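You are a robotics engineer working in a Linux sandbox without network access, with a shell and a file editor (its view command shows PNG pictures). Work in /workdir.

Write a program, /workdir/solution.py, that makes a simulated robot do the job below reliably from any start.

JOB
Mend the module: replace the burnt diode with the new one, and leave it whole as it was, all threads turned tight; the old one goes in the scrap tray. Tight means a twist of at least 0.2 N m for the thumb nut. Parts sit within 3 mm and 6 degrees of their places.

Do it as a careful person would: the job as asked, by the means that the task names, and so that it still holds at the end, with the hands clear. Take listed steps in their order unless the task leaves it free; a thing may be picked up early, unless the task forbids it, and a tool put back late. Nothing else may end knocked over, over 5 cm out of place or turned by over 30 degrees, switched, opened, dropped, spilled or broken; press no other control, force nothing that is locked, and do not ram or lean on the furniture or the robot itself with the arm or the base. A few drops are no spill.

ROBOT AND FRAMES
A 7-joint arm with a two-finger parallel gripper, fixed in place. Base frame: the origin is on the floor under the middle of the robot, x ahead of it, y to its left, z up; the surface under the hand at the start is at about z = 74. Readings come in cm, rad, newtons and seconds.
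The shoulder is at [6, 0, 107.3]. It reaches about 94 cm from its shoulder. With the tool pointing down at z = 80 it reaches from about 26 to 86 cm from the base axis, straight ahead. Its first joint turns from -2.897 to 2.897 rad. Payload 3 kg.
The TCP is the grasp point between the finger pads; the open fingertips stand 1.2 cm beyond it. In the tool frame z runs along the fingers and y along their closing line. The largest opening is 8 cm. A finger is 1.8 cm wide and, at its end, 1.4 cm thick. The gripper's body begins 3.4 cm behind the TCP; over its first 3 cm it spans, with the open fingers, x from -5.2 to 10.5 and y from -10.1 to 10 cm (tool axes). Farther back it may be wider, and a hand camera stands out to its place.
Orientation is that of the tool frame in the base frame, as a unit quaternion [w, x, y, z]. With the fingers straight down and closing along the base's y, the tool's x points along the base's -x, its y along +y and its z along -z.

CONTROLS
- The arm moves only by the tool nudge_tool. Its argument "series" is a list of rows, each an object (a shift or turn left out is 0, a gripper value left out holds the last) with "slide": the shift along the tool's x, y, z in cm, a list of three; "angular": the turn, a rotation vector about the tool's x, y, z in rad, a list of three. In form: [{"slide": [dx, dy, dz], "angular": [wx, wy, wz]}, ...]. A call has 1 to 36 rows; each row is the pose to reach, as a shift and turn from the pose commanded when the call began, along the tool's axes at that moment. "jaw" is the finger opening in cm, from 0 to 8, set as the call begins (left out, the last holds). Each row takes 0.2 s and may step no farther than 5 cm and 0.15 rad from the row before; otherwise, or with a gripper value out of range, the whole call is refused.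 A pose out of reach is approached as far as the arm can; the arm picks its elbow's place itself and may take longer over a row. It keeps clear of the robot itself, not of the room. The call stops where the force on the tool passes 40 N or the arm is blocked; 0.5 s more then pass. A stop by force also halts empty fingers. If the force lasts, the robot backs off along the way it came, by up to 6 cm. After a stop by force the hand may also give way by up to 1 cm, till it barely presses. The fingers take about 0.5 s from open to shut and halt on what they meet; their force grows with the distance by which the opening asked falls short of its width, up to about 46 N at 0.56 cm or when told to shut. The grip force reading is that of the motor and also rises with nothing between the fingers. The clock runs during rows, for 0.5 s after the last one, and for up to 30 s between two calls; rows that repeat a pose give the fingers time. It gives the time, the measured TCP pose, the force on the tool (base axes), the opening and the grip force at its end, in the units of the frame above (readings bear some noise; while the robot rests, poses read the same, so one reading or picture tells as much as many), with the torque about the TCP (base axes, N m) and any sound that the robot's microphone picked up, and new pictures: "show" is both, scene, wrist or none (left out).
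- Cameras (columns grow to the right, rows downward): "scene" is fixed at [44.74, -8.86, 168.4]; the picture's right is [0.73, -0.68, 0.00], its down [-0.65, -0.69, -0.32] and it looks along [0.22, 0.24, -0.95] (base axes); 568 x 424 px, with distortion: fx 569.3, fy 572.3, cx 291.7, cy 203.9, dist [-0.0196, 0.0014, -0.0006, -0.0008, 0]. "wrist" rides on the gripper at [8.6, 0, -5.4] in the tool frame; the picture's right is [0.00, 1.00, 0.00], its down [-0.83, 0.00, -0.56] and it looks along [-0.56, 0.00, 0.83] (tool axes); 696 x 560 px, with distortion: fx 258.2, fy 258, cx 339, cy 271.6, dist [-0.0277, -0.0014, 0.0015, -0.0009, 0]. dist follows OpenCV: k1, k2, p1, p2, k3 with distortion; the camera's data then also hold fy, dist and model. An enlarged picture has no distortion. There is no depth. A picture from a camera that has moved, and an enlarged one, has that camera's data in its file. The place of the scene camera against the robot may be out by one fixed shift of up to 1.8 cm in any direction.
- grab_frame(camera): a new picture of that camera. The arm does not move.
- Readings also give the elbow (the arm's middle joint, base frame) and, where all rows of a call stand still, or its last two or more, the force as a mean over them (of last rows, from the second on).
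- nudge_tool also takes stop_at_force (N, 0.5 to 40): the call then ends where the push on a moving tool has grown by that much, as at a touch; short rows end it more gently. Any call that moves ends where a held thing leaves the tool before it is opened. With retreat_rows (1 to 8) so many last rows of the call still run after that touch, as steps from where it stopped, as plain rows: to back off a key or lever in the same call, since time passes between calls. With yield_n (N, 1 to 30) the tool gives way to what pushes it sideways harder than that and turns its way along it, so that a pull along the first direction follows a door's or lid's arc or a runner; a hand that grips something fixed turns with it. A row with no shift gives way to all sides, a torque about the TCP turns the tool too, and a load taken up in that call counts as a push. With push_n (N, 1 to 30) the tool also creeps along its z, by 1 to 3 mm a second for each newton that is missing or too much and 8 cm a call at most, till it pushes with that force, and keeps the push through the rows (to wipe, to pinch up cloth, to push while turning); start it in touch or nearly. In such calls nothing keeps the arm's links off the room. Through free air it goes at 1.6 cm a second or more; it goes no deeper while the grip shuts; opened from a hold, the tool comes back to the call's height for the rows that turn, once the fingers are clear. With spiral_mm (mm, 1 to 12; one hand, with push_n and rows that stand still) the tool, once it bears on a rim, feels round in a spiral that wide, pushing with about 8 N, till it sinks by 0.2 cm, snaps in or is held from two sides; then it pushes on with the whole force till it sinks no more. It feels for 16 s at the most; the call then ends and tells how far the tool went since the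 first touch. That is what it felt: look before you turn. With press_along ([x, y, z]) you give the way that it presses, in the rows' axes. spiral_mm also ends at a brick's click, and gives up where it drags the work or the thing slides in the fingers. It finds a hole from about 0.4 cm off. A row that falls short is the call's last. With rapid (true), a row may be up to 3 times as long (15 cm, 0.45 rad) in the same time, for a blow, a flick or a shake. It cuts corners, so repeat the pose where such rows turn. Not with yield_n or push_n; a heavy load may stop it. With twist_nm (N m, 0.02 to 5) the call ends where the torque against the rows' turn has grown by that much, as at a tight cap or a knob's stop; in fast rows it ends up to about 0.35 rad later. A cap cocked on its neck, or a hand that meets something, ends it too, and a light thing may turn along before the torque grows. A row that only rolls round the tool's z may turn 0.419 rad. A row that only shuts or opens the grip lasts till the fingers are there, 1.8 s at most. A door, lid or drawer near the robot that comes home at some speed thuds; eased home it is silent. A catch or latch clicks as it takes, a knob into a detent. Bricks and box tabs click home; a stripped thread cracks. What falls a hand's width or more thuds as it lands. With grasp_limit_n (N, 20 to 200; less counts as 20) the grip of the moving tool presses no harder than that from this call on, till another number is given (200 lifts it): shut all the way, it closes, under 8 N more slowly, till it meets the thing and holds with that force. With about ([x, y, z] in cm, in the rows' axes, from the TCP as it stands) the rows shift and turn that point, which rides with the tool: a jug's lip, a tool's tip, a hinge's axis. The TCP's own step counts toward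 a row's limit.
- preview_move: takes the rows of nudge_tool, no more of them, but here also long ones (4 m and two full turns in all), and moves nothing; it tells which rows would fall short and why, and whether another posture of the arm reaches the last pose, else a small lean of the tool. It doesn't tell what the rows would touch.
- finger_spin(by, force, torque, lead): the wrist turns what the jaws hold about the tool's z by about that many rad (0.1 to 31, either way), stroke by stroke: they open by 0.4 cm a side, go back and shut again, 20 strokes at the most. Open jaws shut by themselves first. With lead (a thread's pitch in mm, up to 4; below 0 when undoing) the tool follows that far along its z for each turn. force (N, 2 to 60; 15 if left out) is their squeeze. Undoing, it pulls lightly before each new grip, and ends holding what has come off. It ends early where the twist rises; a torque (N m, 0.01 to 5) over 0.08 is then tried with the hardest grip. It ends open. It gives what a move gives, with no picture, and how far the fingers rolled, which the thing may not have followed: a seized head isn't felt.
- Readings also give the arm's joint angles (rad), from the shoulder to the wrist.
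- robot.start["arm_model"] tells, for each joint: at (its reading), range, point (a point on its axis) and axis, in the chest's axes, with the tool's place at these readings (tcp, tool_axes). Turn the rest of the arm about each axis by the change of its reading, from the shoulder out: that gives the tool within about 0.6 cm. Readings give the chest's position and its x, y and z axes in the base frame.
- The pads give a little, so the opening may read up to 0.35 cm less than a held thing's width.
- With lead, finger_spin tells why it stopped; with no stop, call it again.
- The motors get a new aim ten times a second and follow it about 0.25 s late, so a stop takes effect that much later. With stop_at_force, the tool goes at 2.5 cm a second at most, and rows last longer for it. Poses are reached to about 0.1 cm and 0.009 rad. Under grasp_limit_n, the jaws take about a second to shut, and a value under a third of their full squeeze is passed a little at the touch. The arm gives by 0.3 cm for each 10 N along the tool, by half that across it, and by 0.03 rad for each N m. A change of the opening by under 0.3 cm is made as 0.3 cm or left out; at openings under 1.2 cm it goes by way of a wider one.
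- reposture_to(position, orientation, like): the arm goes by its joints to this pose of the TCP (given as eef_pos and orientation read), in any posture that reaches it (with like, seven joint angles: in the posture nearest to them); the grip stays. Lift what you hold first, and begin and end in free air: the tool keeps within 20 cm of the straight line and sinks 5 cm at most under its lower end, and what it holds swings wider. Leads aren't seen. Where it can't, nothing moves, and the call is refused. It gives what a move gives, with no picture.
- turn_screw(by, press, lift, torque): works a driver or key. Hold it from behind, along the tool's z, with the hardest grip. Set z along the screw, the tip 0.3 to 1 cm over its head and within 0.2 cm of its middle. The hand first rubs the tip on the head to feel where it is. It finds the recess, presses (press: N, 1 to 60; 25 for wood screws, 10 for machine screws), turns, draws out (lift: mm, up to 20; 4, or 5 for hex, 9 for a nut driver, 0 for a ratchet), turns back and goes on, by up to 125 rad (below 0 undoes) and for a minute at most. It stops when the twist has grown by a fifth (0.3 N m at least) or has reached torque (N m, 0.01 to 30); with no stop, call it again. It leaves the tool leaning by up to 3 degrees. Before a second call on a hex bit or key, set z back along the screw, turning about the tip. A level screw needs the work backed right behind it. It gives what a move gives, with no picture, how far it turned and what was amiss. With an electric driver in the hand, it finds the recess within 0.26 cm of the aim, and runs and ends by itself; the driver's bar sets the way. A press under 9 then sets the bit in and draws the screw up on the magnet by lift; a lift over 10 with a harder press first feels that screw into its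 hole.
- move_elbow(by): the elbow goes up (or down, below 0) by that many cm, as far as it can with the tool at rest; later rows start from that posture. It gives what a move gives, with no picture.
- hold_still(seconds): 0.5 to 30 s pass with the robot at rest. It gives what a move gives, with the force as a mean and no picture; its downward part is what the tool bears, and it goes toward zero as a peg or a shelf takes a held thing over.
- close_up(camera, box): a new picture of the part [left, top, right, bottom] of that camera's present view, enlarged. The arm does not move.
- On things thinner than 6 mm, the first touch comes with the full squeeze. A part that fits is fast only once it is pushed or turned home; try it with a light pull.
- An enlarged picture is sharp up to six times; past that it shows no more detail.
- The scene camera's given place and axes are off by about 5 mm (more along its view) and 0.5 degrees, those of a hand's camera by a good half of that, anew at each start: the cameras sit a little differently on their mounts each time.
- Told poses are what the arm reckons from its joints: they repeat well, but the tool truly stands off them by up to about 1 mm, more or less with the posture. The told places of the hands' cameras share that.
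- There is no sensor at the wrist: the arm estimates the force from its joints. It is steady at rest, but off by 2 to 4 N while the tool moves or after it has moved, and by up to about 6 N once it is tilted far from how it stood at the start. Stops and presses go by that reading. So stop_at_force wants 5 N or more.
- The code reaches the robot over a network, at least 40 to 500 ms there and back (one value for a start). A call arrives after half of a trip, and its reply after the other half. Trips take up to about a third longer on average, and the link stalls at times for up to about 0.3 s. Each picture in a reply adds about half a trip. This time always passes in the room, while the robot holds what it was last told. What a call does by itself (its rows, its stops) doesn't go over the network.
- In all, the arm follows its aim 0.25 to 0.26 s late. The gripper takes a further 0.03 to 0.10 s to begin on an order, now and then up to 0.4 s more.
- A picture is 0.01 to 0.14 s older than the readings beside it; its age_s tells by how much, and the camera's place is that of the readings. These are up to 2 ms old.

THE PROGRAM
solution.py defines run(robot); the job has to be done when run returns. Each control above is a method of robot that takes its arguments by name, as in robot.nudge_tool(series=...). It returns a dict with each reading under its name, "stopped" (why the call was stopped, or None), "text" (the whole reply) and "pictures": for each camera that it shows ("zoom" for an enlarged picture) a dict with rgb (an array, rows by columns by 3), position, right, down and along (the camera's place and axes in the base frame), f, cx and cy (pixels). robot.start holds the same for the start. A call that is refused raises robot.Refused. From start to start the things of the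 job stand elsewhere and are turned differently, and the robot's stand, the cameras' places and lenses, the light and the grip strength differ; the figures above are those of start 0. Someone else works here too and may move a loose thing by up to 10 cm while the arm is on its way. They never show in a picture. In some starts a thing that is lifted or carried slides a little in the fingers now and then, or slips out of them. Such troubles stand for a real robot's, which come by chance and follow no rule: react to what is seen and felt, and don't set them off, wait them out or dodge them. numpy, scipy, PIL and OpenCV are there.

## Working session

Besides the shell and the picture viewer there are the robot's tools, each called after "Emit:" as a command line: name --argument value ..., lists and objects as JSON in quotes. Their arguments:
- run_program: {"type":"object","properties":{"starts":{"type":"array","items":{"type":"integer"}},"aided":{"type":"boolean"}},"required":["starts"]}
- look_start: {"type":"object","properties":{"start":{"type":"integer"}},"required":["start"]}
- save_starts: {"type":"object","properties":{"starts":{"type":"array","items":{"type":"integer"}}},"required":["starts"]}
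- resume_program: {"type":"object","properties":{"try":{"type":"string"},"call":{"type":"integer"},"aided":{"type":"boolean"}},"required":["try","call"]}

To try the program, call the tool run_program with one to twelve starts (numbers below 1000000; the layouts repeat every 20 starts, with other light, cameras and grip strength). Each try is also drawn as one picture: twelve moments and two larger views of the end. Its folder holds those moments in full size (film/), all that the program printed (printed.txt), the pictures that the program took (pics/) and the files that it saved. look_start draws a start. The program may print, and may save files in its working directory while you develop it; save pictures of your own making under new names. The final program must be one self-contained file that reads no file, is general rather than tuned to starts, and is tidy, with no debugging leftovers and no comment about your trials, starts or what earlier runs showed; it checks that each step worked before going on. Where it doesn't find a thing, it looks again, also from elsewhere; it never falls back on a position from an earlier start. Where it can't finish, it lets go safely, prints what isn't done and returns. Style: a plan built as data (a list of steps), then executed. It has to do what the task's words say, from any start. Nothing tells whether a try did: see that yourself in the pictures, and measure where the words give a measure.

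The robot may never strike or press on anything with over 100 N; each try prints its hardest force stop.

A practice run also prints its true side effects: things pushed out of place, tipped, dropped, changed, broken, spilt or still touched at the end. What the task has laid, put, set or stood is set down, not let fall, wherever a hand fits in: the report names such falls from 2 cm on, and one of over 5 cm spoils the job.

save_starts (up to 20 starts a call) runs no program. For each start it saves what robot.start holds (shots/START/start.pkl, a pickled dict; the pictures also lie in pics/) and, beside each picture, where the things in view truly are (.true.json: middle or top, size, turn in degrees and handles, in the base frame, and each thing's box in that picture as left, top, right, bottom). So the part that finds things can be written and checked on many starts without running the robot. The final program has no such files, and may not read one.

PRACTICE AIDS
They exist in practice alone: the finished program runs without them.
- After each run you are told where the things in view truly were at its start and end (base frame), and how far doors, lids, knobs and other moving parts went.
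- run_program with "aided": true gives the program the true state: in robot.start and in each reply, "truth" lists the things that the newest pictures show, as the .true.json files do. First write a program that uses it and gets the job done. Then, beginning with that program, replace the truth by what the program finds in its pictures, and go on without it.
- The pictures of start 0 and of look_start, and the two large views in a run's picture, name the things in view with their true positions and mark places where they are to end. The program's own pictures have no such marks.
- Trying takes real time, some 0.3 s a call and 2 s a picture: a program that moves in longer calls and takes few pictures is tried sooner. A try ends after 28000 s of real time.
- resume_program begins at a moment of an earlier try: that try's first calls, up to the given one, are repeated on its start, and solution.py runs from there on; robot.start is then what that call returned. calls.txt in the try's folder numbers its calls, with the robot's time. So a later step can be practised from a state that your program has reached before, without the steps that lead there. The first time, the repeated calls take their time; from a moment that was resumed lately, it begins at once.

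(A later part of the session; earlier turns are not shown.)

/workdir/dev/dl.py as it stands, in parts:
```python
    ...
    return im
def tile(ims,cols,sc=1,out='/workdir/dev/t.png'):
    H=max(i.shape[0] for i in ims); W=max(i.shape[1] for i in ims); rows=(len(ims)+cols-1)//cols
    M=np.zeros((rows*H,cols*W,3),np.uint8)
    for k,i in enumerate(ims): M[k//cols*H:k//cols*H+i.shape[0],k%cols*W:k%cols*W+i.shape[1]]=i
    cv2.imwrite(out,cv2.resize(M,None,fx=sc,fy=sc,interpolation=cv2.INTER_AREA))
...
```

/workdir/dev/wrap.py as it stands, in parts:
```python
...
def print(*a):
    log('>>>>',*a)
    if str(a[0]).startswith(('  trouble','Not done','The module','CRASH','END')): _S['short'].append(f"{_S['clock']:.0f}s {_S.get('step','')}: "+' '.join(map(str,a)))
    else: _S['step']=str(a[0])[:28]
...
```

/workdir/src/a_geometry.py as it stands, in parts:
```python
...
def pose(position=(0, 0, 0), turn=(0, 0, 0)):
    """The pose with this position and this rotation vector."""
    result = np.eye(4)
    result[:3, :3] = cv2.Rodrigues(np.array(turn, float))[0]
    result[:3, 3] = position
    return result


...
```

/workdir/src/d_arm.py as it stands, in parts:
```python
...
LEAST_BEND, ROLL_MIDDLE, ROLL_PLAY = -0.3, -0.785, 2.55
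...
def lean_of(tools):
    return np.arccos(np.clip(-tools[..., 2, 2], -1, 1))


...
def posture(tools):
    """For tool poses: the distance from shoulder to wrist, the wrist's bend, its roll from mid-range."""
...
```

```bash
cd /workdir && cat > dev/p1.py <<'EOF'
import sys; sys.path.insert(0,'/workdir/dev')
from dl import *
import re,collections
out=pickle.load(open('/workdir/runs/015_start8/prev.pkl','rb'))
print(collections.Counter(re.sub(r'[-\d.]+','N',r['text'])[:260] for T,r in out).most_common(14))
rows=[]
for T,r in out:
    st,b,ro=posture(T); w=T[:3,3]-20.7*T[:3,2]
    rows.append((r['text'].startswith('every'),st,b,ro,np.hypot(*T[:2,3]),np.hypot(*w[:2]),np.degrees(lean_of(T)),r['text']))
for far in (0,1):
    print('far',far)
    R=[x for x in rows if (x[1]>69.4)==far]
    print('ok',sum(x[0] for x in R),len(R))
    for x in sorted(R,key=lambda x:x[1] if far else x[5]):
        if not x[0]: print(np.array(x[1:7]).round(2),re.sub(r'\s+',' ',x[7])[:90])
EOF
python dev/p1.py | cut -c1-2500 | head -150
```

```text
[('every row is in reach', 410), ('would fall short: row N, N (row N: the arm is stretched; short by N cm and N rad; another posture of the arm reaches the last pose)', 4), ('would fall short: row N (row N: the arm is stretched; short by N cm and N rad; no clear posture reaches the last pose from here; it does with the tool turned by [N, N, N] rad about the base axes)', 2), ('would fall short: row N (row N: the arm is stretched; short by N cm and N rad; no clear posture reaches the last pose from here)', 2), ('would fall short: row N, N (row N: joint N, N at its end (N is at the shoulder); short by N cm and N rad; another posture of the arm reaches the last pose)', 1), ('would fall short: row N, N (row N: joint N at its end (N is at the shoulder); short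 by N cm and N rad; no clear posture reaches the last pose from here; it does with the tool turned by [N, N, N] rad about the base axes)', 1)]
far 0
ok 210 210
far 1
ok 200 210
[69.85  0.63  2.51 91.32 80.89 46.41] would fall short: row 9, 10 (row 9: the arm is stretched; short by 4.3 cm and 4.433 rad; a
[70.32  1.01  2.8  87.43 83.37 26.33] would fall short: row 9, 10 (row 9: joint 2, 7 at its end (1 is at the shoulder); short by
[70.71  0.88  2.74 90.35 83.53 24.98] would fall short: row 9, 10 (row 9: the arm is stretched; short by 3.8 cm and 3.84 rad; an
[71.38  1.    2.42 90.28 84.32 30.19] would fall short: row 9, 10 (row 9: the arm is stretched; short by 4.3 cm and 4.468 rad; a
[72.02  0.86  2.63 92.88 82.86 45.41] would fall short: row 9, 10 (row 9: the arm is stretched; short by 4.1 cm and 4.922 rad; a
[72.19  1.42  2.76 86.43 86.14  2.56] would fall short: row 9, 10 (row 9: joint 7 at its end (1 is at the shoulder); short by 0.
[72.22  1.43  0.84 85.26 85.31  6.92] would fall short: row 10 (row 10: the arm is stretched; short by 1.0 cm and 0.0 rad; no cl
[72.25  0.74  0.5  94.57 83.2  35.42] would fall short: row 10 (row 10: the arm is stretched; short by 0.8 cm and 0.0 rad; no cl
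[72.27  0.35  0.58 92.73 76.82 50.84] would fall short: row 10 (row 10: the arm is stretched; short by 0.8 cm and 0.0 rad; no cl
[72.29  1.36 -0.27 86.87 85.24 16.51] would fall short: row 10 (row 10: the arm is stretched; short by 1.0 cm and 0.0 rad; no cl
```

```bash
cd /workdir && grep -n -B6 -A3 "robot's body" runs/009_start*/log.txt | cut -c1-260 | head -60; python - <<'EOF'
import pickle,numpy as np
C=pickle.load(open('/workdir/runs/009_start8/calls.pkl','rb'))
for i,(n,kw,r) in enumerate(C):
    if "robot's body" in r['text']:
        print(i,C[i-1][2].get('joint angles'),r['text']); break
EOF
```

```text
293 [2.243, 0.89, -0.998, 2.545, -0.517, -0.468, 1.471] clock: 670.9
eef_pos: [21.83, 49.25, 79.77]
orientation: [-0.219, 0.886, 0.126, 0.388]
wrist_force: [0.9, 1.6, -0.8]
wrist_torque: [-0.03, -0.03, 0.12]
grip_width: 1.69
finger_force: 49.6
joint angles: [2.478, 1.07, -0.876, 2.545, 0.339, -0.511, -1.698]
elbow: [-13.9, 23.59, 117.79]
out of reach, approached as far as the arm can: row 24 (row 24: the arm would meet the robot's body; short by 0.2 cm and 0.122 rad)
joints allow a turn about the tool's z of: [4.189, 0.0]
chest position: [-0.01, 0.02, 107.3]
chest axes: [[1.0, 0.0, 0.0], [0.0, 1.0, 0.0], [0.0, 0.0, 1.0]]
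```

```bash
cd /workdir && cat > dev/p2.py <<'EOF'
import sys; sys.path.insert(0,'/workdir/dev')
from dl import *
rows=[]
for f in glob.glob('/workdir/runs/009_start*/calls.pkl'):
    for n,kw,r in pickle.load(open(f,'rb')):
        if 'joint angles' in r:
            w,x,y,z=r['orientation']; T=pose(r['eef_pos'],Rotation.from_quat((x,y,z,w)).as_rotvec())
            rows.append((*posture(T),*r['joint angles'],np.degrees(lean_of(T)),'out of reach' in r['text']))
R=np.array(rows); R=R[np.argsort(R[:,1])]
print(np.unique(R[:400].round(1),axis=0)[np.argsort(np.unique(R[:400].round(1),axis=0)[:,1])][:30])
print(R[R[:,-1]>0])
print(np.percentile(R[:,2]+ROLL_MIDDLE-R[:,9],[0,1,50,99,100]), R[:,3:10].min(0),R[:,3:10].max(0))
out=pickle.load(open('/workdir/runs/015_start8/prev.pkl','rb'))
print(np.sort([posture(T)[1] for T,r in out])[:30])
print(pickle.load(open('/workdir/shots/8/start.pkl','rb'))['arm_model'])
EOF
python dev/p2.py
```

```text
[[35.6 -0.3 -0.6  2.5  1.  -0.9  2.6  0.4 -0.5 -1.9 52.7  0. ]
 [36.2 -0.3 -0.9  2.5  1.  -0.8  2.5  0.5 -0.5 -2.2 54.   0. ]
 [36.4 -0.3 -0.5  2.5  1.1 -0.9  2.5  0.3 -0.5 -1.7 52.9  1. ]
 [38.  -0.3 -0.8  2.4  1.1 -0.8  2.5  0.5 -0.5 -2.2 54.   0. ]
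 [36.7 -0.3  1.7  2.2  1.  -1.   2.5 -0.5 -0.5  1.5 35.   0. ]
 [36.3 -0.3 -0.9  2.5  1.  -0.8  2.5  0.5 -0.5 -2.2 53.9  0. ]
 [35.2 -0.2  1.7  2.3  0.9 -1.1  2.5 -0.8 -0.4  1.7 34.7  0. ]
 [35.  -0.2  1.7  2.3  0.9 -1.1  2.5 -0.7 -0.4  1.6 35.   0. ]
 [35.8 -0.2  1.7  2.2  0.9 -1.   2.5 -0.5 -0.5  1.5 35.   0. ]
 [36.6 -0.2  1.7  2.2  1.  -1.   2.5 -0.5 -0.5  1.5 35.   0. ]
 [36.7 -0.2  1.8  2.2  1.  -1.   2.5 -0.5 -0.5  1.5 35.   0. ]
 [33.   0.3 -0.7 -0.1  0.4  0.2  2.6 -0.6  0.1 -1.   0.2  0. ]
 [33.   0.3 -1.1 -0.5  0.3  0.2  2.7 -0.4  0.2 -1.6  0.3  0. ]
 [33.   0.3 -0.7 -0.   0.4  0.2  2.6 -0.6  0.1 -1.   0.3  0. ]
 [33.1  0.3 -0.7 -0.1  0.4  0.2  2.6 -0.6  0.1 -1.   0.2  0. ]
 [33.1  0.3 -1.1 -0.5  0.3  0.2  2.7 -0.4  0.2 -1.6  0.2  0. ]
 [32.3  0.3 -0.7 -0.1  0.3  0.3  2.7 -0.5  0.2 -1.1  0.2  0. ]
 [36.4  0.4 -0.7  0.3  0.4  0.5  2.5 -0.7  0.3 -1.   0.2  0. ]
 [36.3  0.4 -0.7  0.3  0.4  0.5  2.5 -0.7  0.3 -1.   0.5  0. ]
 [36.5  0.4 -0.3  0.2  0.4  0.2  2.5 -0.5  0.2 -0.7  0.6  0. ]
 [37.1  0.4  0.7 -0.1  0.4  0.   2.5 -0.   0.2 -0.1  0.9  0. ]
 [37.2  0.4 -0.7  0.4  0.5  0.4  2.5 -0.8  0.3 -0.9  0.2  0. ]
 [37.2  0.4 -0.7  0.4  0.5  0.4  2.5 -0.8  0.3 -0.9  0.6  0. ]
 [36.8  0.4 -0.7  0.3  0.4  0.5  2.5 -0.7  0.3 -1.   0.4  0. ]
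 [35.7  0.4 -0.3  0.1  0.3  0.3  2.6 -0.4  0.3 -0.8  0.1  0. ]
 [32.1  0.4 -0.7 -0.2  0.3  0.3  2.7 -0.4  0.2 -1.1  0.2  0. ]
 [32.5  0.4 -1.1 -0.5  0.3  0.3  2.7 -0.4  0.2 -1.6  0.3  0. ]
 [32.1  0.4 -0.7 -0.1  0.3  0.3  2.7 -0.5  0.2 -1.1  0.2  0. ]
 [32.4  0.4 -1.1 -0.6  0.2  0.3  2.7 -0.3  0.2 -1.7  0.1  0. ]
 [32.1  0.4 -0.7 -0.2  0.3  0.3  2.7 -0.5  0.2 -1.1  0.2  0. ]]
[[36.407 -0.278 -0.538  2.478  1.07  -0.876  2.545  0.339 -0.511 -1.698 52.933  1.   ]]
[-0.776 -0.592 -0.209  0.361  0.598] [-0.693 -0.78  -1.225  0.791 -1.047 -0.543 -3.559] [2.478 1.377 1.169 2.697 0.873 1.391 1.733]
[-0.613 -0.605 -0.585 -0.556 -0.555 -0.526 -0.454 -0.446 -0.442 -0.402 -0.379 -0.282 -0.267 -0.225 -0.217 -0.194 -0.182 -0.176 -0.159 -0.12  -0.12  -0.1   -0.036 -0.014  0.023  0.032  0.034  0.041
  0.078  0.078]
{'at': [0.99344, -0.06981, 0.00506, 2.14012, 0.00017, 1.07146, 0.99815], 'range': [[-2.86234, 2.86234], [-1.72788, 1.72788], [-2.86234, 2.86234], [0.10472, 3.03687], [-2.86234, 2.86234], [-0.57596, 3.12414], [-3.64774, 2.07694]], 'point': [[6.0, 0.0, 0.0], [6.0, 0.0, 0.0], [4.8, -1.85, 31.52], [9.25, 5.07, 32.1], [29.65, 36.73, 20.95], [29.65, 36.73, 20.95], [34.42, 44.12, 10.24]], 'axis': [[0.0, 0.0, 1.0], [-0.8379, 0.5458, 0.0], [-0.0381, -0.0585, 0.9976], [-0.8407, 0.5416, -0.0004], [0.4755, 0.7378, -0.479], [-0.8406, 0.5417, -0.0001], [0.0, -0.0003, -1.0]], 'slides': [False, False, False, False, False, False, False], 'tcp': [34.42, 44.12, 0.24], 'tool_axes': [[-1.0, -0.0003, 0.0], [-0.0003, 1.0, -0.0003], [0.0, -0.0003, -1.0]]}
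```

```bash
cd /workdir && for r in 012 013 014; do echo == $r; grep -E "END|lower|set_jaw" runs/${r}_start6/log.txt | cut -c1-220; done
```

```text
== 012
[ 421.5 #1] >>>> END room [-0.58 -0.58] (array([53.81, 45.43]), array([0.9 , 0.13]), array([ 1.11, -1.89]))
[ 436.1 #8] >>>> END 7 0.0 lowered 0.62 [ -4.04 -10.49   2.5 ] -46.0 7
[ 437.6 #9]      nudge_ _send<set_jaw<run 2 {'jaw': 3.5} [32.41 52.84 77.8 ] F [0.5, 1.2, -0.5] w 3.52 0.1 q7 0.447
[ 439.3 #11] >>>> END open [-4.37 -8.8   1.2 ] -44.0 90
[ 465.4 #13] >>>> END 25 s [-4.37 -8.8   1.2 ] -44.0 90
[ 467.0 #14]      nudge_ _send<set_jaw<run 2 {'jaw': 0} [32.41 52.84 77.8 ] F [0.5, 1.2, -0.5] w 0.0 32.2 q7 0.447
[ 469.9 #15] >>>> END cpu 1s
== 013
[ 421.5 #1] >>>> END room [-0.58 -0.58] (array([53.81, 45.43]), array([0.9 , 0.13]), array([ 1.11, -1.89]))
[ 437.9 #9] >>>> END 7 0.0 lowered 0.08 [ -3.97 -10.56   2.  ] -46.0 6
[ 439.3 #10]      nudge_ _send<set_jaw<run 2 {'jaw': 3.5} [32.25 52.83 77.21] F [1.7, 0.4, -0.9] w 3.52 0.1 q7 0.45
[ 441.1 #12] >>>> END open [-4.03 -8.15  1.2 ] -46.0 90
[ 467.0 #14] >>>> END 25 s [-4.03 -8.15  1.2 ] -46.0 90
[ 467.0 #14] >>>> END cpu 1s
== 014
[ 421.5 #1] >>>> END room [-0.08 -0.08] (array([53.74, 45.52]), array([0.88, 0.11]), array([ 1.11, -1.88]))
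[ 438.1 #9] >>>> END 8 0.3 lowered 0.06 [ -4.05 -10.21   1.9 ] -46.0 7
[ 439.6 #10]      nudge_ _send<set_jaw<run 2 {'jaw': 3.5} [32.57 53.08 77.23] F [1.9, -0.3, -1.2] w 3.52 0.0 q7 0.461
[ 441.3 #12] >>>> END open [ -4.05 -10.21   1.9 ] -47.0 9
[ 457.3 #14] >>>> END 25 s [ -4.05 -10.21   1.9 ] -47.0 9
[ 458.9 #15]      nudge_ _send<set_jaw<run 2 {'jaw': 0} [32.57 53.08 77.23] F [2.0, -0.3, -1.2] w 1.7 44.2 q7 0.461
[ 461.8 #16] >>>> END room [-0.08 -0.08] (array([54.25, 45.37]), array([0.91, 0.08]), array([ 1.12, -1.87]))
[ 471.6 #23] >>>> END 8 0.4 lowered -0.02 [ -4.12 -10.14   1.9 ] -47.0 8
[ 473.2 #24]      nudge_ _send<set_jaw<run 2 {'jaw': 3.5} [32.72 53.21 77.2 ] F [2.0, 1.6, -0.5] w 3.52 0.1 q7 0.449
[ 474.9 #26] >>>> END open [ -4.19 -10.21   1.9 ] -47.0 17
[ 490.9 #28] >>>> END 25 s [ -4.19 -10.21   1.9 ] -47.0 17
[ 492.7 #29]      nudge_ _send<set_jaw<run 2 {'jaw': 0} [32.73 53.21 77.2 ] F [1.9, 1.5, -0.5] w 1.73 44.2 q7 0.449
[ 495.7 #30] >>>> END room [-0.05 -0.41] (array([58.1 , 44.52]), array([ 1.18, -0.02]), array([ 1.1 , -1.82]))
[ 506.1 #37] >>>> END 5 0.3 lowered -0.07 [ -4.05 -10.06   1.9 ] -45.0 5
[ 507.7 #38]      nudge_ _send<set_jaw<run 2 {'jaw': 3.5} [32.95 53.45 77.11] F [2.7, 1.6, 0.2] w 3.52 0.0 q7 0.398
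[ 509.3 #40] >>>> END open [ -4.05 -10.21   1.9 ] -47.0 14
[ 525.4 #42] >>>> END 25 s [ -4.05 -10.21   1.9 ] -47.0 14
[ 527.0 #43]      nudge_ _send<set_jaw<run 2 {'jaw': 0} [32.95 53.46 77.11] F [2.7, 1.7, 0.4] w 1.7 44.0 q7 0.398
[ 529.9 #44] >>>> END room [-0.08 -0.74] (array([60.6 , 43.27]), array([ 1.33, -0.3 ]), array([ 1.1 , -1.61]))
[ 540.0 #51] >>>> END 8 0.2 lowered -0.00 [ -3.98 -10.13   1.9 ] -47.0 8
[ 541.6 #52]      nudge_ _send<set_jaw<run 2 {'jaw': 3.5} [33.13 53.56 77.05] F [1.6, -0.5, 0.5] w 3.52 0.1 q7 0.379
[ 543.3 #54] >>>> END open [ -4.05 -10.21   1.9 ] -47.0 15
[ 559.3 #56] >>>> END 25 s [ -4.05 -10.21   1.9 ] -47.0 15
[ 561.0 #57]      nudge_ _send<set_jaw<run 2 {'jaw': 0} [33.13 53.56 77.04] F [1.5, -0.6, 0.4] w 1.73 44.2 q7 0.379
[ 564.0 #58] >>>> END room [-0.12 -0.99] (array([61.84, 43.24]), array([ 1.41, -0.49]), array([ 1.1 , -1.26]))
[ 574.1 #65] >>>> END 12 0.25 lowered -0.00 [-3.99 -9.99  1.9 ] -48.0 12
[ 575.7 #66]      nudge_ _send<set_jaw<run 2 {'jaw': 3.5} [33.35 53.72 77.  ] F [1.7, 1.4, -0.4] w 3.52 0.2 q7 0.365
[ 577.4 #68] >>>> END open [-3.99 -9.85  1.7 ] -47.0 39
[ 593.4 #70] >>>> END 25 s [-3.99 -9.85  1.7 ] -47.0 39
[ 608.2 #77] >>>> END around [-3.99 -9.85  1.7 ] -47.0 39
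[ 610.2 #78]      nudge_ _send<set_jaw<grip 2 {'jaw': 0} [32.76 53.27 77.39] F [2.5, 0.2, -0.8] w 0.0 31.9 q7 -0.843
[ 611.5 #79]      nudge_ _send<set_jaw<let_go 2 {'jaw': 3.1} [32.76 53.27 77.39] F [2.5, 0.2, -0.8] w 3.1 0.0 q7 -0.843
[ 613.6 #80] >>>> END cpu 1s
```

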